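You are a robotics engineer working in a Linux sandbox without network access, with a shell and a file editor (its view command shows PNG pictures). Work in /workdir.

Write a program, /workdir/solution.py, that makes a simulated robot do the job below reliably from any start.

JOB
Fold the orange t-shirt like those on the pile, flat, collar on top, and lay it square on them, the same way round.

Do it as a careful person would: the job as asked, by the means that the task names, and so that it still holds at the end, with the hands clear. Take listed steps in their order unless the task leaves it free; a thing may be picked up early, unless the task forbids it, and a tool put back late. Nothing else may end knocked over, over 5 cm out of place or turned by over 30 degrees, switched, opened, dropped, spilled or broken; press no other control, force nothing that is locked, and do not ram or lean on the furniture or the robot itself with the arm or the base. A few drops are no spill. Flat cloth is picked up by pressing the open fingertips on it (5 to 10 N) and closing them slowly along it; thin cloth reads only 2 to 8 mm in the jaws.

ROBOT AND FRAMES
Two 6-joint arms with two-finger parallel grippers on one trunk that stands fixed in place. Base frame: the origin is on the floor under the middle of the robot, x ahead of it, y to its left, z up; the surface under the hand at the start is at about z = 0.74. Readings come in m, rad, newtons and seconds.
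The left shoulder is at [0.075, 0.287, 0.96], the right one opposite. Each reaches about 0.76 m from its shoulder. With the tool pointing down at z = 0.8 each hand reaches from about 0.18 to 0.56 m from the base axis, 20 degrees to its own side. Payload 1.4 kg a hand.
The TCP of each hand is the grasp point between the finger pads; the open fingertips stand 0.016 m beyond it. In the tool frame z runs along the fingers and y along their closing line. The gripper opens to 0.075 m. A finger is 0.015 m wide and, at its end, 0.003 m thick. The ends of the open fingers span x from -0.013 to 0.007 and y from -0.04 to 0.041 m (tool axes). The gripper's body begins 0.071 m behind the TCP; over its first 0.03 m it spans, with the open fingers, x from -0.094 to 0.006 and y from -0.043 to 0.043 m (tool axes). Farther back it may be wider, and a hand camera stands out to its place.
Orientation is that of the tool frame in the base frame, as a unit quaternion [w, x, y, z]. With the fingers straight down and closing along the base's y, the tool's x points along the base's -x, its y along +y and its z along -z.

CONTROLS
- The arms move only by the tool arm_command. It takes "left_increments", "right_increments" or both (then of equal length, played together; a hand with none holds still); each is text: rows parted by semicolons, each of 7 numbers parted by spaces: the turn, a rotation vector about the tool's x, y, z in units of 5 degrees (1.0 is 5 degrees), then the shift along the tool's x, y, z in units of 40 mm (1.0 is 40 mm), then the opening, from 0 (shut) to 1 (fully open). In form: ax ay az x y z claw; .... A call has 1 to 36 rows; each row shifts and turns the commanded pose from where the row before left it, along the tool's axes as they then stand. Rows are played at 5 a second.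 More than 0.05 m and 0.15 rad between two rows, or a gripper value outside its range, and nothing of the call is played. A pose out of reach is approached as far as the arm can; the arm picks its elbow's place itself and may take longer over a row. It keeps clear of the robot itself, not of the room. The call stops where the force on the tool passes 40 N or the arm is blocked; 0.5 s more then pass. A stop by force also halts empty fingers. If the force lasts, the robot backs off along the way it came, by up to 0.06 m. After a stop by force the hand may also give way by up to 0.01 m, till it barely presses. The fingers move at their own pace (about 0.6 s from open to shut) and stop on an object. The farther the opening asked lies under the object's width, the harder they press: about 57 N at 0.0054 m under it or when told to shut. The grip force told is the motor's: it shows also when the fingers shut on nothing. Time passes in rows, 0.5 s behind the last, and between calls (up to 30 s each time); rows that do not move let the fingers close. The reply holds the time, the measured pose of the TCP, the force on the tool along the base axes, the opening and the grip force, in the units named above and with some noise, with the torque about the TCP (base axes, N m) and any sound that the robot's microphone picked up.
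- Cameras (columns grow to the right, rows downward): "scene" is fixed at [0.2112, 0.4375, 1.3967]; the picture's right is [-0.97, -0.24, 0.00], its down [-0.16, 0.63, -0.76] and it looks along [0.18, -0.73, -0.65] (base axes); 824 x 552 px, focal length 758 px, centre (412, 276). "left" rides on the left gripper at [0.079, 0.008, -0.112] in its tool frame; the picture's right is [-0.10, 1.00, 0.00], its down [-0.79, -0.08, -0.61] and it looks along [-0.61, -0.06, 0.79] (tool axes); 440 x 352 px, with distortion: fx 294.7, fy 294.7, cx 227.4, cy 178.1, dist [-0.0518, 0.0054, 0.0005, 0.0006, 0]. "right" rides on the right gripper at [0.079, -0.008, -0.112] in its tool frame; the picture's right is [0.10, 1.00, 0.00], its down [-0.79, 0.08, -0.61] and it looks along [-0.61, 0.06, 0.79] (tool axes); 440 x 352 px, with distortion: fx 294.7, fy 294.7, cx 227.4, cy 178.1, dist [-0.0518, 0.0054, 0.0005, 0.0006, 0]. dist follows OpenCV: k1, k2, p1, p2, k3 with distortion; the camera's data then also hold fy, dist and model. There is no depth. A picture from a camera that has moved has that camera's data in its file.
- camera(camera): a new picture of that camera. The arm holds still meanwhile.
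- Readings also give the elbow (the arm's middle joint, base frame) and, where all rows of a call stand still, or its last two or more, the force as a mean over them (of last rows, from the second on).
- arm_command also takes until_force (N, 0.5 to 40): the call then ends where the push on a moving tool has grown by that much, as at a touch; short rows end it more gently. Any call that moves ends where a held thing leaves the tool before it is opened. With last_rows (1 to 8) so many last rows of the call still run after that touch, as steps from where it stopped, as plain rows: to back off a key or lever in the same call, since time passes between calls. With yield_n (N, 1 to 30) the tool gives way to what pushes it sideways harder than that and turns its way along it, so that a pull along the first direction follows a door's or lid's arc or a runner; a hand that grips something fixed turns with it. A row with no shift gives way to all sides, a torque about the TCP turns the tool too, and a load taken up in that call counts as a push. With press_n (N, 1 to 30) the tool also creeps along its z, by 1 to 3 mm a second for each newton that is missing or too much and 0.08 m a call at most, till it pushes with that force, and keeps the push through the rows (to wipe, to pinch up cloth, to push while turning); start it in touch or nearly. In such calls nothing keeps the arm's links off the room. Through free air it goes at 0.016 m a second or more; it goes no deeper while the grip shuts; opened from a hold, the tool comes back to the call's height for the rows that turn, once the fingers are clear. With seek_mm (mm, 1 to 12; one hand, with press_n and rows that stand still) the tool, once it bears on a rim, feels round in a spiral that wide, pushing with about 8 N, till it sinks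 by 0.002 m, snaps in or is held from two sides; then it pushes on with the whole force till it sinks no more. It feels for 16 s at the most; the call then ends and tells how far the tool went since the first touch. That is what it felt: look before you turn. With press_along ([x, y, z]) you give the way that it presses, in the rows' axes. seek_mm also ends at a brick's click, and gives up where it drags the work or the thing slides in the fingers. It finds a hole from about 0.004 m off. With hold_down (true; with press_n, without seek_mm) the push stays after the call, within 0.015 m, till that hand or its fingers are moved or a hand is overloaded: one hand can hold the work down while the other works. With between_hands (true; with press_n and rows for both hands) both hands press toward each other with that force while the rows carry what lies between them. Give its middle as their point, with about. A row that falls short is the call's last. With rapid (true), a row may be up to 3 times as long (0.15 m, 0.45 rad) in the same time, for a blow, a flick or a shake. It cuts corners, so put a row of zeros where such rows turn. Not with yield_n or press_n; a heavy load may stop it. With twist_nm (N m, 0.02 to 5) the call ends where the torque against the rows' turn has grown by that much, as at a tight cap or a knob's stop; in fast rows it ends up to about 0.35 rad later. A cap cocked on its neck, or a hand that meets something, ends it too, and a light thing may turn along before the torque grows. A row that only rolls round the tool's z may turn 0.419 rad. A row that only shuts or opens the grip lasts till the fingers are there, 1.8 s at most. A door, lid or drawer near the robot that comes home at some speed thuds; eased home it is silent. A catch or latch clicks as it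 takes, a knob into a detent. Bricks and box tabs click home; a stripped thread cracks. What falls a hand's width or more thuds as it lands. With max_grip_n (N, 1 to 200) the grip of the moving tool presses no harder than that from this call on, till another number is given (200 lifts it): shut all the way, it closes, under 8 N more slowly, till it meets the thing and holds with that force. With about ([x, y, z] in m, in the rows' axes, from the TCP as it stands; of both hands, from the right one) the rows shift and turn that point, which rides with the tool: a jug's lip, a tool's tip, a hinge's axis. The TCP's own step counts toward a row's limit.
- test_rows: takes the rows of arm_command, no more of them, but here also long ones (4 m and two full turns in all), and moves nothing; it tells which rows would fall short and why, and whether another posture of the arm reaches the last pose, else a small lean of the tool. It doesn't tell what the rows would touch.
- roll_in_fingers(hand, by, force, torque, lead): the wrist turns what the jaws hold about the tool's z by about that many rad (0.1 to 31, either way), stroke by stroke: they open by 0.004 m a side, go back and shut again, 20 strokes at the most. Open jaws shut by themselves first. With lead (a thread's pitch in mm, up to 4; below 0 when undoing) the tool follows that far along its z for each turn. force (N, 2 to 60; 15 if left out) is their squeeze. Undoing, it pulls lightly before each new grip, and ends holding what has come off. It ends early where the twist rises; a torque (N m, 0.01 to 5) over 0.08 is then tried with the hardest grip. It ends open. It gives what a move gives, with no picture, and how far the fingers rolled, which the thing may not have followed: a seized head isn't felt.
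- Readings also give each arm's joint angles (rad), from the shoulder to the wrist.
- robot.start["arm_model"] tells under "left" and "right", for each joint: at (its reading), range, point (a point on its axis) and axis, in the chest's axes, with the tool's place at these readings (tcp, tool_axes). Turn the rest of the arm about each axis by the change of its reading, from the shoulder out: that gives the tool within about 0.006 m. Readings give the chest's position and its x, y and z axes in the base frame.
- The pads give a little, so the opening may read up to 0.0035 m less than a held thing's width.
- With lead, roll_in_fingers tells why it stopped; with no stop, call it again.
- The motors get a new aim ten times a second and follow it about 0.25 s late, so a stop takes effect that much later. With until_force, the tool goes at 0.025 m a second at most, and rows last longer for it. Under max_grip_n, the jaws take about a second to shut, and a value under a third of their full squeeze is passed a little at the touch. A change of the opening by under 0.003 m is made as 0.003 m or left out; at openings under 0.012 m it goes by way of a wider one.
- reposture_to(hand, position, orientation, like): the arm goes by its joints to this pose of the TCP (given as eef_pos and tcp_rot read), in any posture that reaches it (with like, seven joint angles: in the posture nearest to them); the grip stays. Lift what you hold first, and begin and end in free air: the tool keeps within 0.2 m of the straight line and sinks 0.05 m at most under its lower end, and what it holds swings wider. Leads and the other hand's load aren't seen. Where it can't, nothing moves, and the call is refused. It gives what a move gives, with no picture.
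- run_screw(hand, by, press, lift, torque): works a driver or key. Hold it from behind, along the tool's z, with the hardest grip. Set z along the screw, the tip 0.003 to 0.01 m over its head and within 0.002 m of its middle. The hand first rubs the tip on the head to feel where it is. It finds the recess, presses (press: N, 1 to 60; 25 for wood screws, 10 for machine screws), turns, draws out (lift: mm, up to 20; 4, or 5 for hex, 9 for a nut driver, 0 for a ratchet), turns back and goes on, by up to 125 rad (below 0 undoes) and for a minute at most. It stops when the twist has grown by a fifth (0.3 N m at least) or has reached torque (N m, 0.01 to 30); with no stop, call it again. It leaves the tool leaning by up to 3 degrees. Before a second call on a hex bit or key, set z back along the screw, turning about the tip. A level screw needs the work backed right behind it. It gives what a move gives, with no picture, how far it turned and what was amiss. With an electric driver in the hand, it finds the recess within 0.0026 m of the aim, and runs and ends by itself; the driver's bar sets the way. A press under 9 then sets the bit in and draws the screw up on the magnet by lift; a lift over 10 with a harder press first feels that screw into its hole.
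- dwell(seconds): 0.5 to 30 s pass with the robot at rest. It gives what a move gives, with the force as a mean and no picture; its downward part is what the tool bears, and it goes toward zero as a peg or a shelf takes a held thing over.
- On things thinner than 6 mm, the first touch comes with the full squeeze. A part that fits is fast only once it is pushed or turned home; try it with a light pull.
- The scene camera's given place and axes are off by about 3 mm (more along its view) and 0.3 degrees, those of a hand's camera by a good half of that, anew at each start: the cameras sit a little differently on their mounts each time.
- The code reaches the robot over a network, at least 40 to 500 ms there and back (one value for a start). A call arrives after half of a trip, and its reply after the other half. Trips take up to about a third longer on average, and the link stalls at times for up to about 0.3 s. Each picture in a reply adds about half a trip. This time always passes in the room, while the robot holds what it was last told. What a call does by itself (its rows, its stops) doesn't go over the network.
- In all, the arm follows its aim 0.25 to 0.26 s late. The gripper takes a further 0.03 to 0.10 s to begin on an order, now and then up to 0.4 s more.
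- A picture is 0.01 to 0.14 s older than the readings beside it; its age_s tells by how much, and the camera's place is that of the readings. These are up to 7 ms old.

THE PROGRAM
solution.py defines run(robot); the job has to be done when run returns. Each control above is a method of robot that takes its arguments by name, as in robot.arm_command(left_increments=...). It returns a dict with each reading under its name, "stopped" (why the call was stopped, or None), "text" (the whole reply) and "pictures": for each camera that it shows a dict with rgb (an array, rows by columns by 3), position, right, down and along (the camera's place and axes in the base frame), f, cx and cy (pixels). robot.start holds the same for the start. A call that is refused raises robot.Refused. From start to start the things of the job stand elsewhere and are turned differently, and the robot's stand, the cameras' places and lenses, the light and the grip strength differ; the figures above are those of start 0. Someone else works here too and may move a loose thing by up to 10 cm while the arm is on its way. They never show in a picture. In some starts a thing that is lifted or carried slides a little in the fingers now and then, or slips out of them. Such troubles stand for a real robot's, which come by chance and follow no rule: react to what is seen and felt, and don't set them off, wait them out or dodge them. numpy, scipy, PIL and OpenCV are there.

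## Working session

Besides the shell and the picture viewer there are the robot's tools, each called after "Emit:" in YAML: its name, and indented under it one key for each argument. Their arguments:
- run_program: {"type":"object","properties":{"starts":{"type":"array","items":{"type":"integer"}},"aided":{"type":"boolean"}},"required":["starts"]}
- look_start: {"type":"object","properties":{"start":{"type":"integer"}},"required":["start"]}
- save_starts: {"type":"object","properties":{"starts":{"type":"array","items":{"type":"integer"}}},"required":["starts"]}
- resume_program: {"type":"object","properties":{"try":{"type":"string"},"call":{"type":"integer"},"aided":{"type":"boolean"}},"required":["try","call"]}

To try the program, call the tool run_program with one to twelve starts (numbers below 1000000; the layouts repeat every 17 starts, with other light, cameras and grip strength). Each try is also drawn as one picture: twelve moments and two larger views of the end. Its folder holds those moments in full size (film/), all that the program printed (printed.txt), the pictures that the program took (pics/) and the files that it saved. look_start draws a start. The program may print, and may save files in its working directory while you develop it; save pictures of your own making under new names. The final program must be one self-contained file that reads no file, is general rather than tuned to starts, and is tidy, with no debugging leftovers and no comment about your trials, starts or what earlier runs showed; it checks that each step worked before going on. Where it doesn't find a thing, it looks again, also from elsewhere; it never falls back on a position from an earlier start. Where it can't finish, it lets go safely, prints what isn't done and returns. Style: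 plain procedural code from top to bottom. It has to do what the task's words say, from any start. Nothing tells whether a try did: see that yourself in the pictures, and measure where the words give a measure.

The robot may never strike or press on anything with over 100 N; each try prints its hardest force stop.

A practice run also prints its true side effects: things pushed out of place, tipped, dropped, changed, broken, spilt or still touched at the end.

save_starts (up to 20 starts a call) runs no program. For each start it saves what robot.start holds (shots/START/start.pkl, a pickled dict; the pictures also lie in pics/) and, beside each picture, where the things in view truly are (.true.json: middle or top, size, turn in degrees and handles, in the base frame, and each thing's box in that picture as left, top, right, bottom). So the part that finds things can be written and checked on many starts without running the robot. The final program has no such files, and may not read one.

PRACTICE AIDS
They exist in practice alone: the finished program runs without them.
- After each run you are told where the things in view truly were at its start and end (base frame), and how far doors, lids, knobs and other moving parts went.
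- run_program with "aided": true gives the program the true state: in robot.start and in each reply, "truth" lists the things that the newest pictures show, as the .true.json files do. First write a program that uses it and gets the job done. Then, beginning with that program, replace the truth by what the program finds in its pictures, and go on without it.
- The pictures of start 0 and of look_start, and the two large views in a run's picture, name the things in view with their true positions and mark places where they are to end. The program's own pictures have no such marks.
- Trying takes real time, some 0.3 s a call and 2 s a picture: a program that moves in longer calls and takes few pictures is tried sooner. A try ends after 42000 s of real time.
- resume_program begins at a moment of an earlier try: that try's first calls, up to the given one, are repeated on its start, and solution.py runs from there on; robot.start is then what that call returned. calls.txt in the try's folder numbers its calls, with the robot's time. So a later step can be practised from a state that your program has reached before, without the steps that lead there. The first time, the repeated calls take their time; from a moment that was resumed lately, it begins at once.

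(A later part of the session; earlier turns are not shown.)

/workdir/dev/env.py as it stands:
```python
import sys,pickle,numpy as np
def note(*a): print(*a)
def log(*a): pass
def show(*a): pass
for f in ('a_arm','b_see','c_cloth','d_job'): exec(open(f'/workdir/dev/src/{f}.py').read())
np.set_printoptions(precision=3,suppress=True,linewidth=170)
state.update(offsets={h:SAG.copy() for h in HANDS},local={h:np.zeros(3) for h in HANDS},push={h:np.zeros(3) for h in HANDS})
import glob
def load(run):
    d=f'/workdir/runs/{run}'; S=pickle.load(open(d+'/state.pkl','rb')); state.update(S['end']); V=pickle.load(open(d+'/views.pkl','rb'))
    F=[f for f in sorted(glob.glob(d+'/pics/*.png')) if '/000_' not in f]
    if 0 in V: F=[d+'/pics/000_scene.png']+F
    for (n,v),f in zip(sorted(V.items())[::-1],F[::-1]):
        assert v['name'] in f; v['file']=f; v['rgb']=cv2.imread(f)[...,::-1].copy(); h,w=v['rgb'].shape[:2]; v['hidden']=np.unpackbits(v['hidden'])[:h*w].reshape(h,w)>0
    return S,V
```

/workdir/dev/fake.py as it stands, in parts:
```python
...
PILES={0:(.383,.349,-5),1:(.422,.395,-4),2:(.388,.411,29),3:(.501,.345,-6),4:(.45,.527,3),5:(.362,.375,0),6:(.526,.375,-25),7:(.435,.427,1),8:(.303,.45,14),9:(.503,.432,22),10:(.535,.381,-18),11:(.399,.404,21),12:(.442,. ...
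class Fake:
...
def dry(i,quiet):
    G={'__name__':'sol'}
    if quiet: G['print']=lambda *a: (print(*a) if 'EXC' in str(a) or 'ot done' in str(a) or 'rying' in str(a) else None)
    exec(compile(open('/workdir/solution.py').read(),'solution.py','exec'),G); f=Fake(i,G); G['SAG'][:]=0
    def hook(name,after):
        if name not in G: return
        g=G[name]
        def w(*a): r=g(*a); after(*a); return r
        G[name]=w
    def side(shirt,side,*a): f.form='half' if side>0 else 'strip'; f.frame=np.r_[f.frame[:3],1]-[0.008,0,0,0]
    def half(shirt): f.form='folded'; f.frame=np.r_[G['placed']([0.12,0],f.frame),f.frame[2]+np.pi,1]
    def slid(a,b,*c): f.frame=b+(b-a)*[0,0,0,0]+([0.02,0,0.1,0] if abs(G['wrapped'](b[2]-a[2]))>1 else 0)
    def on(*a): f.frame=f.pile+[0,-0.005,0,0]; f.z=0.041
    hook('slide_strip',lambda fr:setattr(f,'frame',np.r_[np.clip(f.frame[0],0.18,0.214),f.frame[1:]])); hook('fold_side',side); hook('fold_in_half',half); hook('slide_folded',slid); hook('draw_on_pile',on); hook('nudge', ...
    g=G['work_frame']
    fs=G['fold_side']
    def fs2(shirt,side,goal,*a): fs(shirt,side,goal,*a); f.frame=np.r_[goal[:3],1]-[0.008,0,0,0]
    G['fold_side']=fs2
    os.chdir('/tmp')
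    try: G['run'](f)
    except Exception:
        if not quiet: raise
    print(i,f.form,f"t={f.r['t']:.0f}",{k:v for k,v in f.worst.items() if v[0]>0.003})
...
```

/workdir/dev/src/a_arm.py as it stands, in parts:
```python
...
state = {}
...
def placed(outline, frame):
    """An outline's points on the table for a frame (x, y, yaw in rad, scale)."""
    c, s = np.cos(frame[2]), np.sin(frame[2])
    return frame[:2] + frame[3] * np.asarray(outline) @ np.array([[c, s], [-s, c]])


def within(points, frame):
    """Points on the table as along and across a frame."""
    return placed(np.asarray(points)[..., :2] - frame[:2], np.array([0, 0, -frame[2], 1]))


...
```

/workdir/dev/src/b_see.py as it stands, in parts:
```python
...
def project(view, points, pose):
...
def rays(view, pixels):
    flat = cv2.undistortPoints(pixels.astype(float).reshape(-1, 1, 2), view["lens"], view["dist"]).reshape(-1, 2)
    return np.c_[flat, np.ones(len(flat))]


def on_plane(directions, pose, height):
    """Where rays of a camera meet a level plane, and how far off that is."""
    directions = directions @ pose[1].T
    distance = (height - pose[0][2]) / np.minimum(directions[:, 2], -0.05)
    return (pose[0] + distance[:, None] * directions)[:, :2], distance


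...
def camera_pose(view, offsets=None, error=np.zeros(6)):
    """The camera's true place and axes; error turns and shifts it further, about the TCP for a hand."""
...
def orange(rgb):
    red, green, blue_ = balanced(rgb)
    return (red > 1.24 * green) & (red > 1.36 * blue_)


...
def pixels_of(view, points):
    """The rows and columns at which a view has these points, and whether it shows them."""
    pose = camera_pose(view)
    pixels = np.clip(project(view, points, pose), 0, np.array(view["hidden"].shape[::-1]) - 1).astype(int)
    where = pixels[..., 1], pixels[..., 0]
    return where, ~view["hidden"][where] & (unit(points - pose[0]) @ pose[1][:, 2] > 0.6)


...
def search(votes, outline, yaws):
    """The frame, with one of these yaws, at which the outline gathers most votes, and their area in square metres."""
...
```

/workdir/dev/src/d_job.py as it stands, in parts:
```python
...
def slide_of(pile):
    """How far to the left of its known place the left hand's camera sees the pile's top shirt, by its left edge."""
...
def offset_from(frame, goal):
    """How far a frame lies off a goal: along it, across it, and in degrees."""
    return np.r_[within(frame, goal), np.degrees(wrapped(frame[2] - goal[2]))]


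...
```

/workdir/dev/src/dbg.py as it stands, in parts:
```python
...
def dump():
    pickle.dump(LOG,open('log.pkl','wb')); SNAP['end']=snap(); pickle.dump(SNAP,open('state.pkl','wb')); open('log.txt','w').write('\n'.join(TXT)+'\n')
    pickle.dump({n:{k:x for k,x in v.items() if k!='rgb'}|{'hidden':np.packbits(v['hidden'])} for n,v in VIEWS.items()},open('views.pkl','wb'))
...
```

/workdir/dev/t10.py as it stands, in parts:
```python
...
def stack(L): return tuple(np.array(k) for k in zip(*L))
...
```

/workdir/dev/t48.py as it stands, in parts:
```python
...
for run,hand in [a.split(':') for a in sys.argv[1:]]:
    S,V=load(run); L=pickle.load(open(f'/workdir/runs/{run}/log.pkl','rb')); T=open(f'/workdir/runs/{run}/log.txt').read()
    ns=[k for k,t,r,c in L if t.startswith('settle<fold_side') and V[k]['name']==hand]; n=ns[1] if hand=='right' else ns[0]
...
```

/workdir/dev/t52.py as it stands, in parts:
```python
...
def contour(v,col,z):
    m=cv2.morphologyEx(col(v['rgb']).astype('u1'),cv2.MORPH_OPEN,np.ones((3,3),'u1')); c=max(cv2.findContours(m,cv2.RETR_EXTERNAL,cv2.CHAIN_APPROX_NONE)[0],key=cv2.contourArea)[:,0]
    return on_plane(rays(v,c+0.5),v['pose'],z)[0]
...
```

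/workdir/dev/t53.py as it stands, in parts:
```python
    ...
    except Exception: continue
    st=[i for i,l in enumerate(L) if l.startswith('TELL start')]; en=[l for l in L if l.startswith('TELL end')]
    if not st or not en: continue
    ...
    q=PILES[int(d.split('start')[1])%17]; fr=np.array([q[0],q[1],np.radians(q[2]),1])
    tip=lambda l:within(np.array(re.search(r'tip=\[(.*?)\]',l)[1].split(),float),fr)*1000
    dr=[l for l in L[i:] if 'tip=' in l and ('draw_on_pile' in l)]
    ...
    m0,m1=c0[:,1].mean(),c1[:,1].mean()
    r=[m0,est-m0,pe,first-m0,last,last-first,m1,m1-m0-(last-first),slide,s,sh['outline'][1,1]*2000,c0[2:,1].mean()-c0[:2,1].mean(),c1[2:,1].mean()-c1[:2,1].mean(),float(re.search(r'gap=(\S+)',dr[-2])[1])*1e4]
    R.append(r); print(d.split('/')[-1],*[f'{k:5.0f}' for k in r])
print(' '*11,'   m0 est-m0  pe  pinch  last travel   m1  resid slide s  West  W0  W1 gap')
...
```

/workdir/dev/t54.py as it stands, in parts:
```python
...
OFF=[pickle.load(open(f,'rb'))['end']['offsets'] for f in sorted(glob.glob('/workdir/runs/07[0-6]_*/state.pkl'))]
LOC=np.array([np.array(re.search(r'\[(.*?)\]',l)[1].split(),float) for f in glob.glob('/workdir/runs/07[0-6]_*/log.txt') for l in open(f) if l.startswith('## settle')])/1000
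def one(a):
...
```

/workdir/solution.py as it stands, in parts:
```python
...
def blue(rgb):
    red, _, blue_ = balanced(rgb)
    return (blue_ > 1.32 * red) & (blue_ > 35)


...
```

View /tmp/m.png

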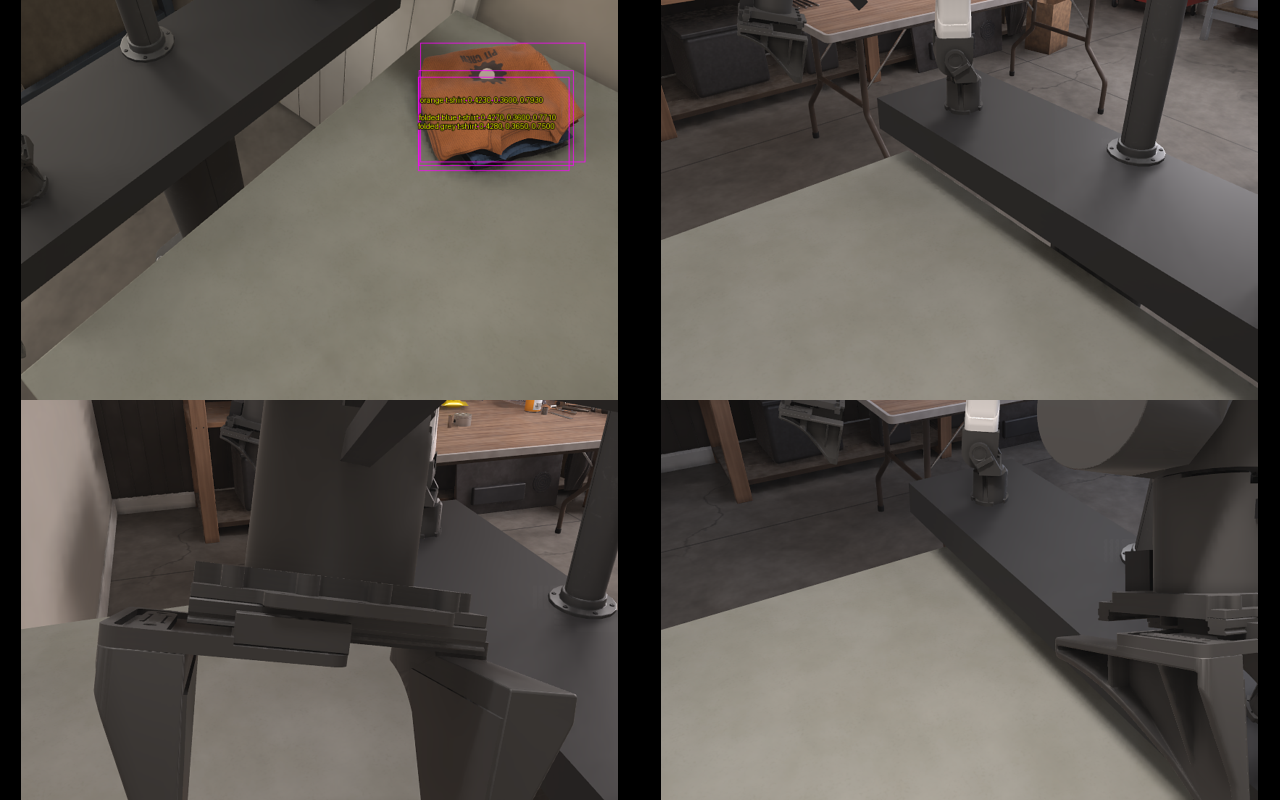

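```bash
cd /workdir/dev; cat > t55.py <<'E'
from env import *
import re,json
from fake import PILES
R=[];N=[]
def yaw(c): v=c[1]+c[2]-c[0]-c[3]; w=c[2]+c[3]-c[0]-c[1]; return np.degrees(np.arctan2(v[1],v[0])),np.degrees(np.arctan2(-w[0],w[1]))
for d in [k for a in sys.argv[1:] for k in sorted(glob.glob('/workdir/runs/'+a))]:
    try: L=open(d+'/log.txt').read().split('\n')
    except Exception: continue
    st=[i for i,l in enumerate(L) if l.startswith('TELL start')]; en=[l for l in L if l.startswith('TELL end')]
    if not st or not en: continue
    i=st[-1]; C=lambda l:np.array(json.loads(l[l.index('[['):l.index(']]')+2])); B=lambda l:json.loads(l[l.index('['):l.index(']')+1]); sep=lambda l:float(l.split('sep')[1].split()[0])
    q=PILES[int(d.split('start')[1])%17]; fr=np.array([q[0],q[1],np.radians(q[2]),1])
    tip=lambda l:within(np.array(re.search(r'tip=\[(.*?)\]',l)[1].split(),float),fr)*1000
    dr=[l for l in L[i:] if 'tip=' in l and ('draw_on_pile' in l)]; pin=[l for l in dr if '] pinch' in l]; p=tip(pin[0])-[0,37.5]; last=tip(dr[-2])
    S=pickle.load(open(d+'/state.pkl','rb'))['end']; sh,pl=S['shirt'],S['pile']; off=offset_from(sh['frame'],pl['frame'])
    c0,c1=C(L[i]),C(en[-1]); m0=c0.mean(0)
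    R.append([sep(en[-1])-sep(L[i]),c1[1,2],np.mean(yaw(c1)),B(en[-1])[1],c1[:,0].mean(),sep(L[i]),np.mean(yaw(c0)),off[2],m0[0],m0[1],p[0]-m0[0],c0[2:,1].mean()-p[1],float(re.search(r'gap=(\S+)',dr[-2])[1])*1e4,c0[2:,1].mean()-c0[:2,1].mean(),c0[1:3,0].mean()-c0[[0,3],0].mean(),q[0]*1e3,q[2],len(st),last[0]]); N.append(d.split('/')[-1])
R=np.array(R); names='dsep z1 yaw1 slide x1 sep0 yaw0 yawE x0 y0 palong pdeep gap W0 L0 pileX pileYaw tries lastx'.split()
print(len(R)); K=np.corrcoef(R.T)
for j,n in enumerate(names): print(f'{n:8s} {R[:,j].mean():6.1f} {R[:,j].std():5.1f}  ',*[f'{K[j,k]:6.2f}' for k in range(5)])
pickle.dump((N,names,R),open('/tmp/R.pkl','wb'))
E
python3 t55.py '072*' '073*' '076*' '086*' '087*' '089*'
```

```text
48
dsep       38.5  23.6     1.00  -0.69  -0.13   0.30   0.24
z1         38.8  12.9    -0.69   1.00  -0.04  -0.56  -0.40
yaw1        1.3   4.5    -0.13  -0.04   1.00   0.25   0.27
slide      10.5  12.6     0.30  -0.56   0.25   1.00   0.32
x1         -2.9   6.6     0.24  -0.40   0.27   0.32   1.00
sep0       24.5   8.3    -0.24   0.07   0.09   0.23  -0.12
yaw0        0.3   4.5    -0.26   0.26   0.33  -0.03  -0.31
yawE        0.2   4.4    -0.24   0.30   0.04  -0.03  -0.37
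x0         -3.9  18.7    -0.02  -0.05  -0.44  -0.14  -0.02
y0       -278.4   9.3    -0.32   0.19   0.61   0.17   0.19
palong     15.9   8.0     0.26  -0.27  -0.08   0.09   0.31
pdeep      45.7   5.3     0.23  -0.20  -0.27  -0.23   0.10
gap        70.8   5.2     0.41  -0.11  -0.17  -0.01   0.08
W0        189.0   8.2     0.22  -0.04  -0.37   0.23  -0.21
L0        222.3   8.1    -0.20   0.11   0.50  -0.18   0.27
pileX     444.1  59.1     0.12  -0.10   0.23  -0.09   0.11
pileYaw     2.4  14.8    -0.23   0.25   0.46   0.17  -0.18
tries       1.0   0.2    -0.14   0.09   0.20   0.09  -0.17
lastx      12.4   5.1    -0.05  -0.06   0.07   0.08   0.42
```

```bash
cd /workdir/dev; python3 - <<'E'
s=open('t55.py').read()
s=s.replace("len(st),last[0]])","len(st),last[0],off[0]*1e3,off[1]*1e3,sh['outline'][2,1]*2e3,sh['outline'][2,0]*2e3,c1[:,1].mean()])").replace("tries lastx'","tries lastx xE yE WE LE y1'")
open('t55.py','w').write(s)
E
python3 t55.py '070*' '071*' '072*' '073*' '076*' '086*' '087*' '089*' >/dev/null; cp /tmp/R.pkl /tmp/R2.pkl; python3 t55.py '072*' '073*' '076*' '086*' '087*' '089*' | tail -5; cat > t56.py <<'E'
import pickle,numpy as np,sys
N,names,R=pickle.load(open(sys.argv[1],'rb')); col=lambda n:R[:,names.index(n)]
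def reg(y,xs):
    X=np.c_[np.ones(len(R)),np.array([col(n)-col(n).mean() for n in xs.split()]).T]; Y=col(y); b=np.linalg.lstsq(X,Y,rcond=None)[0]; r=Y-X@b; s=np.sqrt(r@r/(len(Y)-len(b))); se=s*np.sqrt(np.diag(np.linalg.inv(X.T@X)))
    print(f'{y}: sd {Y.std():.1f}->{s:.1f} c={b[0]:.1f} ',*[f'{n} {k:+.3f}(t{k/e:+.1f})' for n,k,e in zip(xs.split(),b[1:],se[1:])])
for y in ('yaw1','dsep','z1','slide','x1'):
    reg(y,'yaw0 x0 y0 palong gap pileYaw pileX'); reg(y,'yawE xE yE gap pileYaw pileX WE LE')
reg('yaw0','yawE pileYaw pileX'); reg('x0','xE pileYaw pileX'); reg('y0','yE pileYaw pileX'); reg('palong','pileYaw pileX xE');reg('pdeep','pileYaw pileX xE yE WE');reg('gap','pdeep palong pileYaw pileX')
E
python3 t56.py /tmp/R.pkl
```

```text
xE         -3.8  19.2     0.11  -0.08  -0.62  -0.15  -0.09
yE       -283.8   8.5    -0.33   0.27   0.46   0.17  -0.01
WE        204.8   5.6     0.41  -0.30  -0.08   0.37  -0.02
LE        228.5   3.7     0.06  -0.20   0.37  -0.00   0.06
y1          3.4   9.9     0.01  -0.21   0.37   0.61   0.29
yaw1: sd 4.5->3.0 c=1.3  yaw0 +0.498(t+2.3) x0 -0.089(t-3.0) y0 +0.330(t+5.0) palong +0.100(t+0.9) gap +0.008(t+0.1) pileYaw -0.105(t-1.9) pileX +0.012(t+1.3)
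yaw1: sd 4.5->3.4 c=1.3  yawE +0.055(t+0.4) xE -0.117(t-3.4) yE +0.130(t+1.5) gap -0.001(t-0.0) pileYaw -0.002(t-0.0) pileX +0.003(t+0.3) WE -0.032(t-0.3) LE +0.319(t+2.4)
dsep: sd 23.6->21.4 c=38.5  yaw0 +1.206(t+0.8) x0 -0.061(t-0.3) y0 -0.712(t-1.5) palong +1.218(t+1.6) gap +1.880(t+3.0) pileYaw -0.027(t-0.1) pileX -0.009(t-0.1)
dsep: sd 23.6->19.8 c=38.5  yawE -1.235(t-1.5) xE +0.027(t+0.1) yE -0.646(t-1.3) gap +0.919(t+1.5) pileYaw -0.043(t-0.1) pileX +0.057(t+1.0) WE +1.886(t+3.2) LE +0.615(t+0.8)
z1: sd 12.9->13.2 c=38.8  yaw0 -0.545(t-0.6) x0 +0.009(t+0.1) y0 +0.044(t+0.2) palong -0.634(t-1.3) gap -0.238(t-0.6) pileYaw +0.208(t+0.9) pileX +0.013(t+0.3)
z1: sd 12.9->11.4 c=38.8  yawE +0.957(t+2.0) xE +0.012(t+0.1) yE +0.286(t+1.0) gap +0.291(t+0.8) pileYaw +0.142(t+0.6) pileX -0.007(t-0.2) WE -1.027(t-3.0) LE -0.896(t-1.9)
slide: sd 12.6->13.2 c=10.5  yaw0 -0.028(t-0.0) x0 -0.106(t-0.8) y0 +0.162(t+0.6) palong +0.296(t+0.6) gap +0.054(t+0.1) pileYaw +0.046(t+0.2) pileX -0.046(t-1.1)
slide: sd 12.6->12.2 c=10.5  yawE -0.393(t-0.8) xE -0.163(t-1.3) yE +0.351(t+1.1) gap -0.202(t-0.5) pileYaw -0.160(t-0.7) pileX -0.033(t-0.9) WE +1.069(t+2.9) LE -0.162(t-0.3)
x1: sd 6.6->6.1 c=-2.9  yaw0 +0.168(t+0.4) x0 -0.066(t-1.1) y0 +0.410(t+3.1) palong +0.297(t+1.3) gap +0.107(t+0.6) pileYaw -0.273(t-2.4) pileX -0.015(t-0.8)
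x1: sd 6.6->6.6 c=-2.9  yawE -0.465(t-1.7) xE -0.066(t-1.0) yE +0.133(t+0.8) gap +0.039(t+0.2) pileYaw -0.132(t-1.0) pileX -0.010(t-0.5) WE +0.143(t+0.7) LE +0.140(t+0.5)
yaw0: sd 4.5->1.9 c=0.3  yawE +0.860(t+11.9) pileYaw +0.049(t+2.4) pileX +0.002(t+0.5)
x0: sd 18.7->7.2 c=-3.9  xE +0.925(t+13.2) pileYaw +0.044(t+0.5) pileX +0.004(t+0.2)
y0: sd 9.3->5.2 c=-278.4  yE +0.807(t+6.4) pileYaw +0.089(t+1.2) pileX -0.007(t-0.6)
palong: sd 8.0->7.2 c=15.9  pileYaw -0.083(t-1.0) pileX +0.062(t+3.0) xE +0.012(t+0.2)
pdeep: sd 5.3->4.7 c=45.7  pileYaw +0.013(t+0.2) pileX +0.001(t+0.1) xE +0.029(t+0.6) yE -0.324(t-2.8) WE -0.239(t-1.8)
gap: sd 5.2->5.4 c=70.8  pdeep +0.157(t+0.9) palong -0.044(t-0.4) pileYaw -0.047(t-0.8) pileX -0.004(t-0.3)
```

```bash
cd /workdir/dev; grep -h 'line = ' ../runs/07[0-6]_start*/solution.py | sort | uniq -c; python3 - <<'E'
import pickle
L=pickle.load(open('/workdir/runs/089_start127/log.pkl','rb'))
for t in L[-1][2]['truth']: print(t)
E
cat > t57.py <<'E'
from t52 import *
A=[]
for d in [k for a in sys.argv[1:] for k in sorted(glob.glob('/workdir/runs/'+a))]:
    fs=sorted(glob.glob(d+'/pics/*left.png')); pos=[np.array(json.load(open(f[:-3]+'json'))['position']) for f in fs]
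    vs=[load(f) for f,p in zip(fs[:-1],pos) if np.linalg.norm(p-pos[-1])<0.012]; vs=[v for v in vs if blue(v['rgb']).mean()>0.08]
    if not vs or 'neither' in open(d+'/printed.txt').read(): continue
    q=PILES[int(d.split('start')[1])%17]; fr=np.array([q[0],q[1],np.radians(q[2]),1])
    b=np.ptp(within(contour(vs[-1],blue,0.773),fr),axis=0)*1e3; o=np.ptp(within(contour(load(fs[-1]),orange,0.793),fr),axis=0)*1e3
    A.append(np.r_[b,o,o-b])
    print(d[-12:],A[-1].round())
print(np.mean(A,0).round(),np.std(A,0).round())
E
python3 t57.py '088*' '089*'
```

```text
     60             poses, outline = model(values)
     60         poses, outline = model(x)
     60     edges, outline = (edges[0][near], edges[1][near]), placed(shirt["outline"], shirt["frame"])
     60     line = held[0] - 0.016 - 0.22 * within(placed([0, -0.1], frame), place)[0]
{'name': 'orange t-shirt', 'centre': [0.3, 0.449, 0.793], 'corners': [[0.216, 0.33, 0.801], [0.426, 0.372, 0.8], [0.372, 0.577, 0.791], [0.181, 0.515, 0.803]], 'top_z': 0.813, 'own_corners': [[0.401, 0.507, 0.788], [0.41, 0.468, 0.791], [0.345, 0.506, 0.798], [0.305, 0.428, 0.79]], 'lies_open': 0.27, 'neck': [0.411, 0.478, 0.792]}
{'name': 'folded blue t-shirt', 'centre': [0.3, 0.456, 0.771], 'size': [0.215, 0.244, 0.021], 'yaw': -75.0, 'tilt': 0, 'foot_top_z': [0.761, 0.781]}
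{'name': 'folded grey t-shirt', 'centre': [0.306, 0.458, 0.75], 'size': [0.215, 0.244, 0.021], 'yaw': -77.0, 'tilt': 0, 'foot_top_z': [0.738, 0.762]}
088_start114 [227. 202. 230. 203.   4.   1.]
088_start115 [225. 202. 244. 216.  19.  14.]
088_start116 [232. 209. 234. 203.   2.  -6.]
088_start117 [239. 212. 260. 227.  21.  15.]
088_start118 [238. 212. 242. 238.   4.  26.]
088_start119 [234. 206. 242. 233.   7.  28.]
088_start120 [235. 209. 244. 219.  10.  10.]
088_start121 [237. 212. 249. 219.  11.   7.]
088_start122 [232. 204. 230. 214.  -2.  10.]
088_start123 [236. 211. 254. 231.  17.  20.]
088_start124 [234. 210. 246. 223.  12.  14.]
088_start125 [235. 208. 237. 210.   2.   2.]
089_start126 [242. 213. 246. 224.   4.  11.]
089_start127 [239. 211. 249. 223.  10.  12.]
089_start128 [244. 214. 252. 237.   8.  22.]
089_start129 [230. 204. 237. 212.   7.   8.]
089_start130 [230. 205. 251. 245.  21.  40.]
089_start131 [228. 203. 234. 233.   6.  30.]
089_start132 [232. 208. 236. 234.   4.  26.]
089_start133 [233. 209. 237. 212.   4.   3.]
089_start134 [240. 215. 261. 237.  20.  22.]
089_start135 [236. 211. 239. 234.   3.  24.]
089_start136 [232. 205. 240. 243.   8.  38.]
089_start137 [234. 207. 253. 253.  19.  45.]
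[234. 208. 244. 226.   9.  18.] [ 5.  4.  9. 13.  7. 13.]
```

```bash
cd /workdir/dev; cat > t58.py <<'E'
from env import *
import json,re
from fake import PILES
def contour(v,col,z):
    m=cv2.morphologyEx(col(v['rgb']).astype('u1'),cv2.MORPH_OPEN,np.ones((3,3),'u1')); c=max(cv2.findContours(m,cv2.RETR_EXTERNAL,cv2.CHAIN_APPROX_NONE)[0],key=cv2.contourArea)[:,0]
    return on_plane(rays(v,c+0.5),camera_pose(v),z)[0]
A=[];ims=[]
for d in [k for a in sys.argv[1:] for k in sorted(glob.glob('/workdir/runs/'+a))]:
    run=d.split('/')[-1]; S,V=load(run); L=pickle.load(open(d+'/log.pkl','rb')); T={t['name'][:10]:t for t in L[-1][2]['truth']}
    last=V[max(V)]; vs=[v for n,v in sorted(V.items()) if v['name']=='left' and np.linalg.norm(v['pose'][0]-last['pose'][0])<0.012 and blue(v['rgb']).mean()>0.08]
    fr=state['pile']['frame']; b=np.ptp(within(contour(vs[-1],blue,0.773),fr),axis=0)*1e3; O=contour(last,orange,0.793); o=np.ptp(within(O,fr),axis=0)*1e3
    C=np.array(T['orange t-s']['corners']); pix=project(last,C,camera_pose(last)); Cp=on_plane(rays(last,pix),camera_pose(last),0.793)[0]
    A.append(np.r_[b,o,o-b]); print(run,A[-1].round())
    im=last['rgb'].copy(); im=cv2.resize(im,None,fx=2,fy=2)
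    for p in pix: cv2.circle(im,(p*2).round().astype(int).tolist(),4,(0,255,0),-1)
    q=PILES[int(run.split('start')[1])%17]; f0=np.array([q[0],q[1],np.radians(q[2]),1]); box=np.c_[placed([[.122,.1075],[.122,-.1075],[-.122,-.1075],[-.122,.1075]],f0),np.full(4,0.773)]
    im2=cv2.resize(vs[-1]['rgb'],None,fx=2,fy=2); cv2.polylines(im2,[(project(vs[-1],box,camera_pose(vs[-1]))*2).round().astype('i4')],True,(0,255,0),1)
    ims.append(np.vstack([im2[:500,180:700],im[:500,180:700]]))
print(np.mean(A,0).round(),np.std(A,0).round()); cv2.imwrite('/tmp/m.png',np.hstack([ims[k] for k in (1,4,10)])[...,::-1])
E
python3 t58.py '089*'
```

```text
089_start126 [235. 209. 240. 222.   6.  13.]
089_start127 [232. 209. 244. 218.  12.   9.]
089_start128 [236. 208. 244. 229.   8.  21.]
089_start129 [233. 205. 238. 213.   5.   8.]
089_start130 [234. 205. 249. 248.  15.  43.]
089_start131 [232. 205. 237. 235.   5.  31.]
089_start132 [230. 206. 237. 236.   7.  30.]
089_start133 [233. 209. 236. 214.   3.   5.]
089_start134 [236. 209. 250. 230.  14.  21.]
089_start135 [232. 208. 234. 230.   2.  22.]
089_start136 [231. 208. 237. 242.   7.  34.]
089_start137 [234. 209. 248. 249.  14.  41.]
[233. 207. 241. 230.   8.  23.] [ 2.  2.  5. 12.  4. 12.]
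```

View /tmp/m.png

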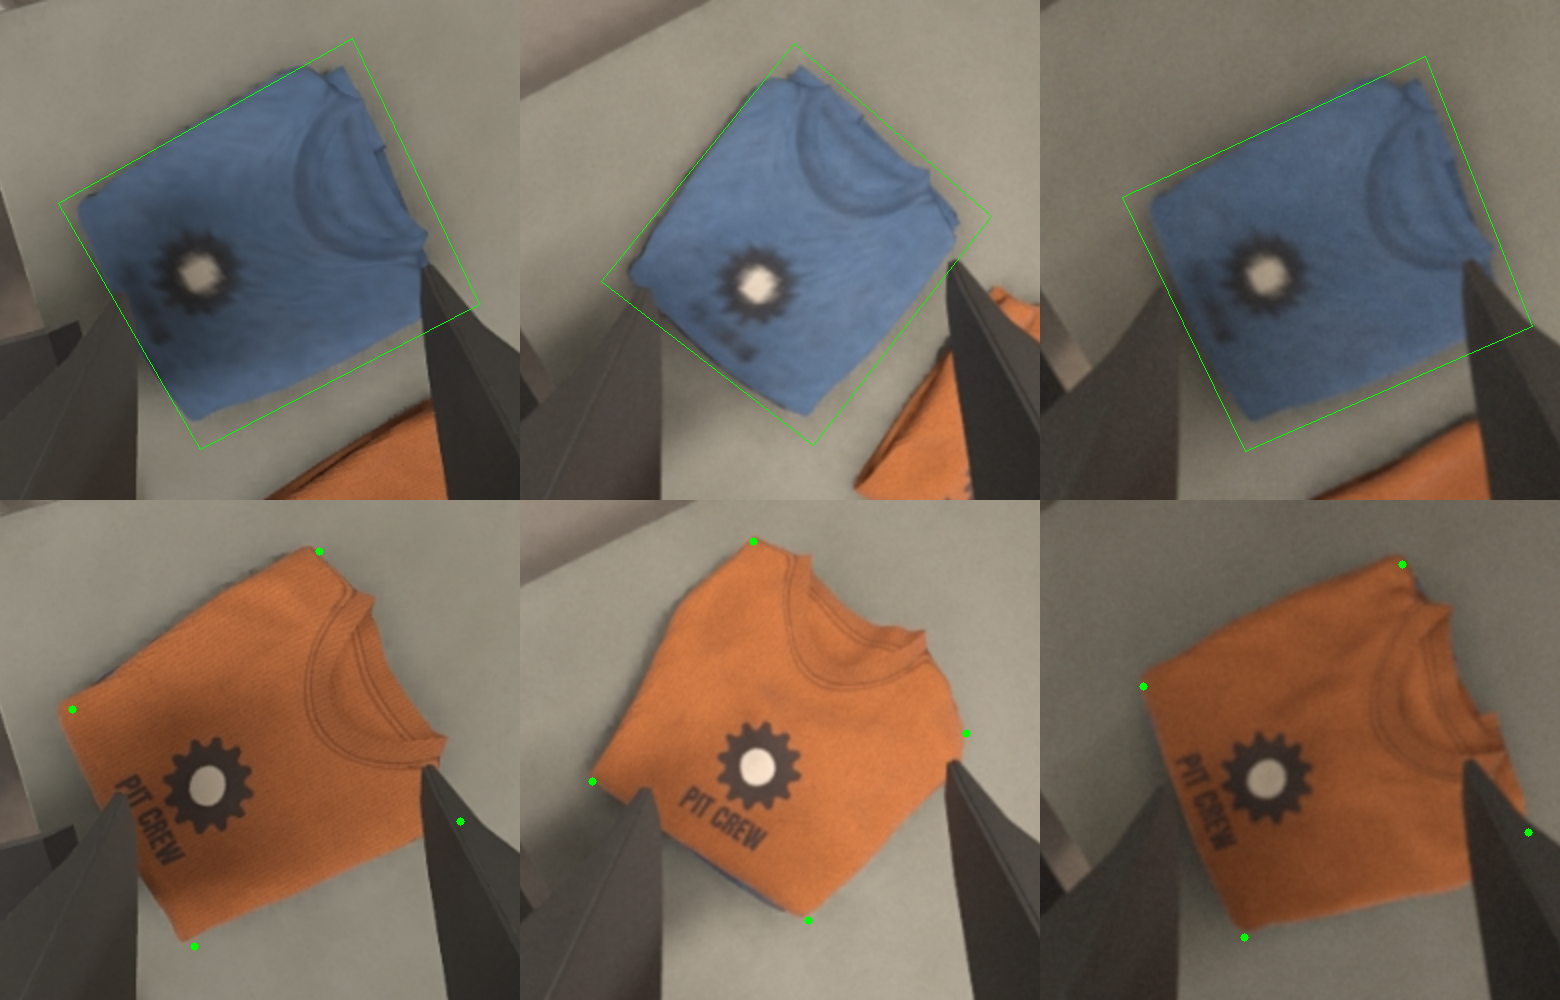

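```bash
cd /workdir/dev; python3 t56.py /tmp/R2.pkl | sed -n '1,6p'; python3 - <<'E'
import pickle,numpy as np,re
N,names,R=pickle.load(open('/tmp/R2.pkl','rb')); col=lambda n:R[:,names.index(n)]
lay=np.array([int(n.split('start')[1])%17 for n in N])
ch=np.array([float([l for l in open(f'/workdir/runs/{n}/log.txt') if l.startswith('   pinch left')][-1].split('change')[1].split()[0]) for n in N])
for L in sorted(set(lay),key=lambda L:col('pileYaw')[lay==L][0]):
    m=lay==L; f=lambda n:' '.join(f'{v:.0f}' for v in col(n)[m])
    print(L,col('pileYaw')[m][0],'| xE',f('xE'),'| yawE',f('yawE'),'| yaw1',f('yaw1'),'| ch',ch[m].round().astype(int).tolist())
E
```

```text
yaw1: sd 4.4->3.0 c=1.2  yaw0 +0.365(t+2.5) x0 -0.083(t-3.3) y0 +0.287(t+5.5) palong +0.084(t+1.1) gap -0.025(t-0.4) pileYaw -0.089(t-2.2) pileX +0.015(t+2.0)
yaw1: sd 4.4->3.2 c=1.2  yawE +0.153(t+1.5) xE -0.098(t-3.6) yE +0.172(t+2.5) gap -0.001(t-0.0) pileYaw -0.046(t-1.0) pileX +0.017(t+2.3) WE +0.091(t+1.3) LE +0.359(t+3.8)
dsep: sd 25.9->23.5 c=37.2  yaw0 +2.333(t+2.0) x0 -0.051(t-0.3) y0 -0.213(t-0.5) palong +1.412(t+2.3) gap +1.744(t+3.6) pileYaw -0.316(t-1.0) pileX -0.000(t-0.0)
dsep: sd 25.9->22.2 c=37.2  yawE -0.532(t-0.7) xE -0.009(t-0.0) yE -0.343(t-0.7) gap +1.155(t+2.3) pileYaw -0.089(t-0.3) pileX +0.057(t+1.1) WE +1.610(t+3.3) LE +0.659(t+1.0)
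z1: sd 11.9->12.3 c=38.5  yaw0 +0.042(t+0.1) x0 +0.037(t+0.4) y0 -0.022(t-0.1) palong -0.212(t-0.6) gap -0.054(t-0.2) pileYaw +0.074(t+0.4) pileX -0.012(t-0.4)
z1: sd 11.9->11.4 c=38.5  yawE +0.705(t+1.9) xE +0.072(t+0.7) yE +0.178(t+0.7) gap +0.265(t+1.0) pileYaw +0.024(t+0.1) pileX -0.015(t-0.6) WE -0.753(t-3.0) LE -0.251(t-0.7)
13 -27.0 | xE 58 48 56 67 | yawE -1 -7 4 -7 | yaw1 -7 -0 -1 -10 | ch [0, 0, 0, 0]
6 -25.0 | xE -3 4 2 -9 | yawE -1 -4 -5 -1 | yaw1 3 -0 -0 0 | ch [0, 0, 0, 0]
10 -18.0 | xE 3 9 16 -22 | yawE -5 3 -0 -6 | yaw1 6 10 -4 6 | ch [0, 0, 0, 0]
14 -9.0 | xE -19 -13 -16 -15 -13 | yawE -4 -2 -2 -1 -2 | yaw1 1 6 2 -1 3 | ch [0, 0, 0, 0, 0]
16 -8.0 | xE 18 22 16 22 | yawE 0 -2 -3 -0 | yaw1 -1 1 1 -1 | ch [0, 0, 0, 0]
3 -6.0 | xE -11 -14 7 -12 | yawE -2 -3 3 -1 | yaw1 -2 4 -5 -0 | ch [0, 0, 0, 0]
0 -5.0 | xE 2 3 9 13 | yawE -2 0 -1 3 | yaw1 -2 -1 -1 -1 | ch [0, 0, 0, 0]
1 -4.0 | xE -17 -17 -15 -3 | yawE -3 -14 -6 1 | yaw1 0 -7 -1 -9 | ch [0, 0, 0, 0]
12 -1.0 | xE -21 -17 -5 -18 | yawE -2 -6 3 -1 | yaw1 2 3 4 -3 | ch [0, 0, 0, 0]
5 0.0 | xE 9 14 15 14 | yawE 11 3 4 7 | yaw1 -5 -1 -4 -6 | ch [0, 0, 0, 0]
7 1.0 | xE -5 -12 -9 -17 -22 | yawE -1 -8 -3 -5 -10 | yaw1 2 8 1 6 7 | ch [0, 0, 0, 0, 0]
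4 3.0 | xE -8 -7 -8 -8 | yawE 0 -0 -0 1 | yaw1 -1 4 2 -1 | ch [0, 0, 0, 0]
8 14.0 | xE 17 12 20 9 | yawE 4 3 13 6 | yaw1 3 -4 3 -0 | ch [0, 0, 0, 0]
15 18.0 | xE -11 -15 -12 -19 -12 | yawE 6 2 3 -1 5 | yaw1 8 9 3 9 11 | ch [0, 0, 0, 0, 0]
11 21.0 | xE -16 -17 -22 -9 -18 | yawE 4 11 7 4 0 | yaw1 2 4 5 5 3 | ch [0, 0, 0, 0, 0]
9 22.0 | xE -41 -34 1 -1 -5 | yawE 5 0 1 0 -0 | yaw1 11 6 4 -0 0 | ch [0, 0, 0, 0, 0]
2 29.0 | xE -1 -7 5 | yawE -2 -0 -2 | yaw1 -1 1 -2 | ch [0, 0, 0]
```

```bash
cd /workdir/dev; cat > t59.py <<'E'
from env import *
ims=[]
for s in (131,132,137):
    run=f'089_start{s}'; S,V=load(run); L=open(f'/workdir/runs/{run}/log.txt').read().split('\n'); row=[]
    for tag in ('high','s30','s18','s2'):
        i=[k for k,l in enumerate(L) if l.startswith('TELL '+tag+' ')][-1]; n=[int(l[1:l.index(']')]) for l in L[:i] if 'camera' in l][-1]; v=V[n]; im=v['rgb'].copy()
        O=placed(state['pile']['outline'],state['pile']['frame']); O=np.vstack([np.linspace(a,b,10) for a,b in zip(O,np.roll(O,-1,0))]); P=np.c_[O,np.full(len(O),0.781)]; w,sh=pixels_of(v,P)
        for r,c,k in zip(*w,sh):
            if k: cv2.circle(im,(int(c),int(r)),2,(0,255,0),-1)
        row.append(cv2.resize(im,None,fx=0.85,fy=0.85))
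    ims.append(np.hstack(row))
cv2.imwrite('/tmp/m.png',np.vstack(ims)[...,::-1])
E
python3 t59.py
```

```text
(no output)
```

View /tmp/m.png

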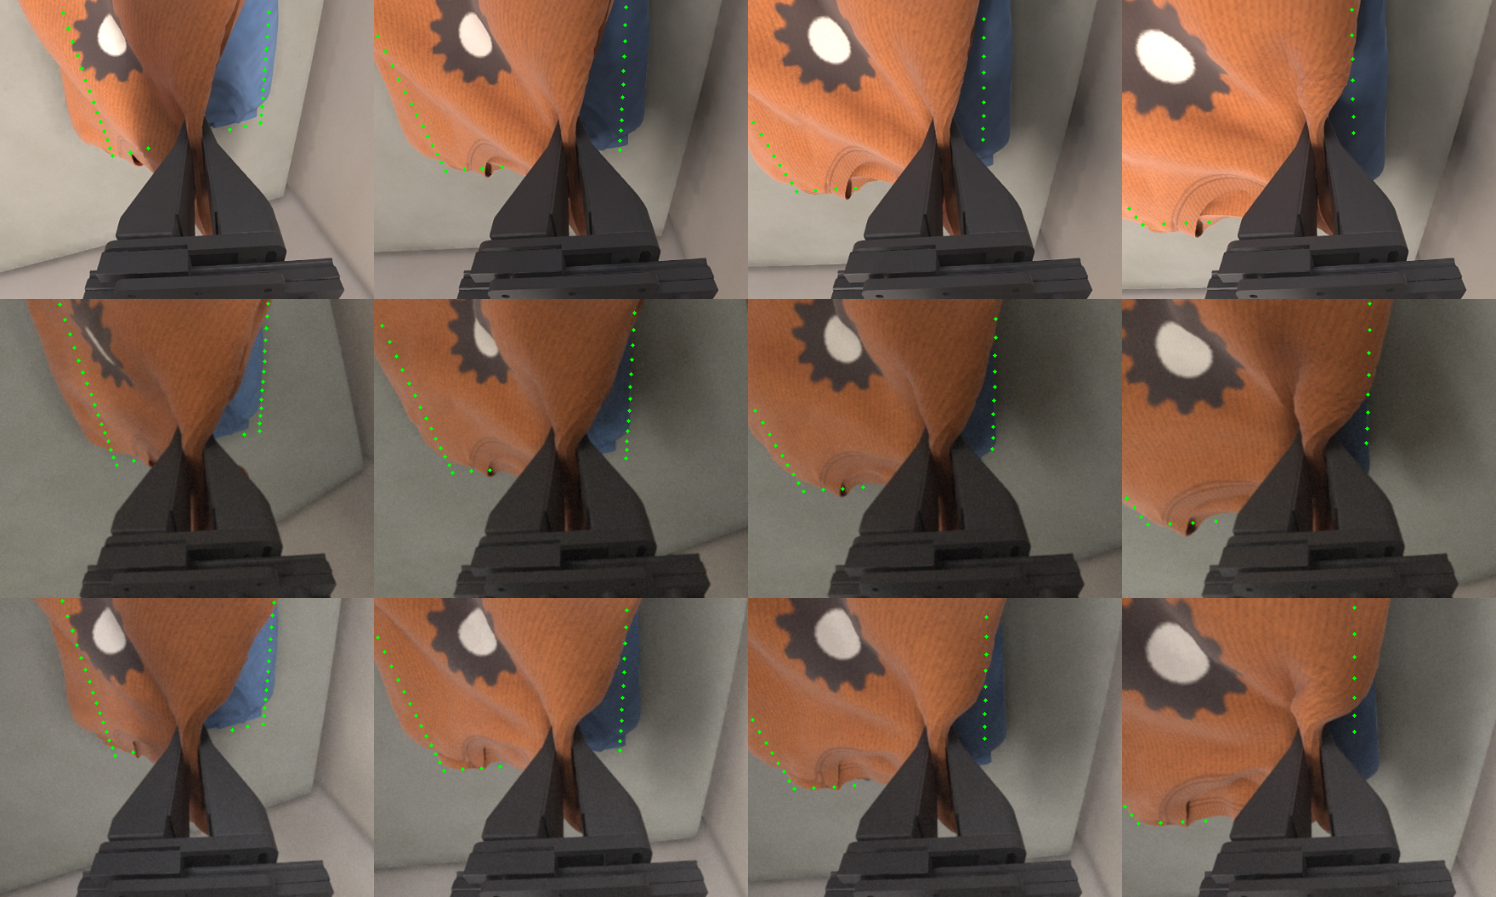

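```bash
cd /workdir/dev; cat > t60.py <<'E'
from env import *
import env,json
A=[]
for d in [k for a in sys.argv[1:] for k in sorted(glob.glob('/workdir/runs/'+a))]:
    run=d.split('/')[-1]; S,V=load(run); L=open(d+'/log.txt').read().split('\n'); pile=state['pile']; r=[]
    for tag in ('high','s30','s18'):
        i=[k for k,l in enumerate(L) if l.startswith('TELL '+tag+' ')][-1]; n=[int(l[1:l.index(']')]) for l in L[:i] if 'camera' in l][-1]; v=V[n]; env.take_view=lambda h:v
        l=L[i]; r+=[json.loads(l[l.index('['):l.index(']')+1])[1],slide_of(pile)*1e3]
        if tag=='s30':
            ac=np.arange(-0.06,-0.16,-0.001); sp=np.stack(np.meshgrid(np.arange(0.04,0.081,0.01),ac,indexing='ij'),-1); w,sh=pixels_of(v,np.dstack([placed(sp,pile['frame']),np.full(sp.shape[:2],0.797)]))
            vo=np.where(orange(v['rgb']),1,-1)[w]*sh; tr=np.median(ac[vo.cumsum(1).argmax(1)])*1e3; seen=np.median(ac[sh.cumsum(1).argmax(1)])*1e3
    O=V[max(V)]; m=cv2.morphologyEx(orange(O['rgb']).astype('u1'),cv2.MORPH_OPEN,np.ones((3,3),'u1')); c=max(cv2.findContours(m,cv2.RETR_EXTERNAL,cv2.CHAIN_APPROX_NONE)[0],key=cv2.contourArea)[:,0]
    Q=within(on_plane(rays(O,c+0.5),camera_pose(O),0.793)[0],pile['frame'])*1e3; st=[Q[np.abs(Q[:,0]-s)<12,1] for s in (-80,0,70)]
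    r+=[tr,seen,st[2].min(),np.mean([s.min() for s in st]),np.mean([s.max() for s in st])]; A.append(r); print(run,*[f'{k:5.0f}' for k in r])
A=np.array(A); print(A.mean(0).round(1),A.std(0).round(1),sep='\n'); print(np.corrcoef(A[:,6],(A[:,9]+A[:,10])/2)[0,1],((A[:,9]+A[:,10])/2).std())
E
python3 t60.py '089*'
```

```text
089_start126     3     0     7     1     7     1  -106  -154  -102  -106   105
089_start127     1     4     7     8     7     8  -108  -159  -109  -105   103
089_start128     0     1     0     1     0     2  -124  -159  -127  -119    99
089_start129     0     5     4    10     4    10  -104  -144  -107  -104   101
089_start130    16    19    16    16    16    16  -114  -146  -114  -106   122
089_start131    12    16    21    25    21    26  -109  -148  -122  -112   110
089_start132     0     3     0     3     0     5   -99  -158  -124  -116   108
089_start133     0     1     0     0     0     0  -103  -159  -104  -101   107
089_start134     0     0     2     0     2     0  -111  -158  -103  -109   105
089_start135     0     6     0     6     0     6  -112  -159  -126  -117    99
089_start136     0     3     0     3     0     3  -117  -159  -128  -116   110
089_start137    12    14    15    19    15    20  -101  -147  -124  -112   118
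[   3.7    5.8    6.     7.6    6.     8.1 -109.  -154.2 -115.7 -110.3  107.3]
[ 5.7  6.3  7.1  7.9  7.1  8.1  6.8  5.8 10.   5.9  7. ]
0.39711220684789317 4.938970462943087
```

```bash
cd /workdir/runs; for d in 05[0-9]_* 06[0-9]_*; do [ -f $d/log.txt ] && { n=$(grep -c TELL $d/log.txt); [ $n -gt 3 ] && echo "$d $(grep TELL $d/log.txt | sed -E 's/TELL (.*) blue \[-?[0-9]+, (-?[0-9]+)\].* sep ([0-9]+).*/\1:\2,\3/' | tr '\n' ' ')"; }; done | cut -c1-200 | tail -42; sed -n '12,60p' ../dev/src/x70.py | cut -c1-260
```

```text
060_start49 TELL start blue [0, 0] 0 [[-112, -388, 11], [117, -365, 7], [93, -154, 5], [-132, -176, 8]] top 0.776 TELL (-0.1, -0.02, 0.12, 0) blue [0, 0] 0 [[-102, -230, 9], [127, -197, 4], [91, -54, 
061_start22 TELL start blue [0, 0] 0 [[-77, -391, 12], [143, -365, 14], [123, -164, 7], [-105, -182, 6]] top 0.778 TELL start blue [0, 0] 0 [[-79, -384, 11], [145, -370, 14], [125, -166, 6], [-85, -17
061_start33 TELL start blue [0, 0] 0 [[-103, -376, 24], [133, -386, 4], [138, -197, 2], [-100, -175, 21]] top 0.777 TELL start blue [0, 0] 0 [[-103, -376, 24], [133, -386, 4], [138, -197, 2], [-91, -1
061_start40 TELL start blue [0, 0] 0 [[-104, -392, 6], [121, -390, 9], [119, -191, 13], [-103, -178, 10]] top 0.78 TELL start blue [0, 0] 0 [[-105, -382, 6], [122, -393, 9], [121, -193, 5], [-87, -172
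062_start42 TELL start blue [0, 0] 0 [[-90, -384, 10], [136, -377, 7], [128, -173, 13], [-102, -184, 6]] top 0.78 TELL (-0.1, -0.024, 0.12, 0) blue [0, 0] 0 [[-118, -235, 6], [106, -190, 6], [57, -48,
063_start42 TELL start blue [0, 0] 0 [[-90, -384, 10], [136, -377, 7], [128, -173, 13], [-102, -184, 6]] top 0.78 TELL (-0.225, -0.005, 0.16, -25) blue [0, 0] 0 [[-84, -324, 12], [132, -262, 12], [84,
064_start42 TELL start blue [0, 0] 0 [[-90, -384, 10], [136, -377, 7], [128, -173, 13], [-102, -184, 6]] top 0.78 TELL (-0.1, -0.015, 0.155, -15) blue [0, 0] 0 [[-107, -199, 12], [113, -156, 13], [68,
066_start33 TELL start blue [0, 0] 0 [[-109, -373, 18], [129, -392, 12], [140, -201, 3], [-100, -170, 21]] top 0.777 TELL (-0.12, 0.175) blue [0, 0] 0 [[-99, -203, 16], [94, -186, 12], [126, -100, 34]
067_start33 start:0,57 (-0.17, 0.14):0,122 (-0.12, 0.155):0,133 (-0.07, 0.17):0,152 (-0.025, 0.2):7,158 (-0.003, 0.19):10,155 (0.045, 0.135):10,132 end:10,125 
068_start33 start:0,57 (-0.17, 0.14):0,70 (-0.12, 0.155):0,78 (-0.07, 0.17):0,97 (-0.025, 0.2):19,115 (-0.003, 0.19):19,116 (0.045, 0.135):19,107 end:19,102 
069_start33 start:0,57 (-0.17, 0.14):0,76 (-0.12, 0.16):0,84 (-0.07, 0.175):0,112 (-0.035, 0.19):14,148 (-0.01, 0.195):25,164 (0.05, 0.135):25,147 end:25,134 
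END=-1; SEE=(0,2,4,6)
def job():
    pile=state['pile']; shirt=find_folded_shirt(state['shirt']['frame'][:2]); tell("start",None)
    if END>0 and shirt['frame'][0]<0.37:
        goal=shirt['frame']+[0.39-shirt['frame'][0],0.05,0,0]; slide_folded(shirt['frame'],goal,0); shirt=find_folded_shirt(goal[:2]); tell("slid",None)
    frame,place=shirt['frame'],pile['frame']; L=shirt['outline'][2,0]; held=L-0.052; out=np.degrees(frame[2])+90-90*END
    grasp=plan_pinches({"left":(placed([END*held,0],frame),out+180)},OPEN,2.5)["left"]
    yaw0=bearing(-grasp['axes'][:,0]); yaw1=yaw0+np.degrees(place[2]-frame[2])%360; radius=L+held+0.012
    log('yaws',yaw0,yaw1)
    travel(poses_for({"left":goal_over(grasp,0.11)})); move({"left":hover(grasp,0.05)})
    pinch({"left":grasp},0.065*np.sum((grasp["spot"]-shoulder("left")[:2])**2)-0.004)
    lift=[(np.r_[placed([END*(-L+(L+held)*np.cos(np.radians(a))),0],frame),TABLE+0.015+radius*np.sin(np.radians(a))],tool(yaw0),0.0) for a in (10,25,40,55,70,82)]
    top=lift[-1][0]*[1,1,0]+UP*(PILE_TOP+radius+0.025); Lp=pile['outline'][2,0]
    def at(along,h): return np.r_[placed([END*along,0],place),PILE_TOP+h],tool(yaw1),0.0
    over=at(-Lp-(0.005 if END>0 else 0.03),radius+0.025)
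    carry=[(top+(over[0]-top)*f,tool(yaw0+(yaw1-yaw0)*f),0.0) for f in np.linspace(0,1,8)]
    lay=[over]+[at(-Lp+d+radius*np.cos(np.radians(a)),h+radius*np.sin(np.radians(a))) for a,d,h in ((88,-0.005,-0.005),(78,-0.005,-0.012),(65,0,-0.012),(52,0,-0.008),(40,0,-0.004),(28,0,0),(15,0,0.004),(2,0,0.006))]
    tip,axes,_=lay[-1]; onward=heading(np.degrees(place[2])+90-90*END)
    away=[(tip+0.024*onward+high*UP,axes,0.052) for high in (0,0.005,0.03,0.08)]
    path=plan({"left":lift+carry+lay+away},{"left":(4,1,1)})["left"]; a,b=len(lift)+len(carry),len(lift)+len(carry)+len(lay)
    move({"left":[pinch_pose(grasp,TABLE+0.015,0.0)]+path[:len(lift)+1]},0.02); note("off","gap",gap_of("left")); tell("hang","scene")
    move({"left":path[len(lift)+1:a]},0.02)
    travel({'right':side_pose(place,-100,path[a:],z=0.89)})
    for k in range(len(lay)):
        move({"left":path[a+k:a+k+1]},0.008)
        if k in SEE: tell(f"lay{k}","right")
    move({"left":path[b:]},0.03); park(['right'])
    s=find_folded_shirt(pile['seen at']); note("off","pile",offset_from(s["frame"],pile["frame"]),s["outline"][2]*2); tell("end",None)
```

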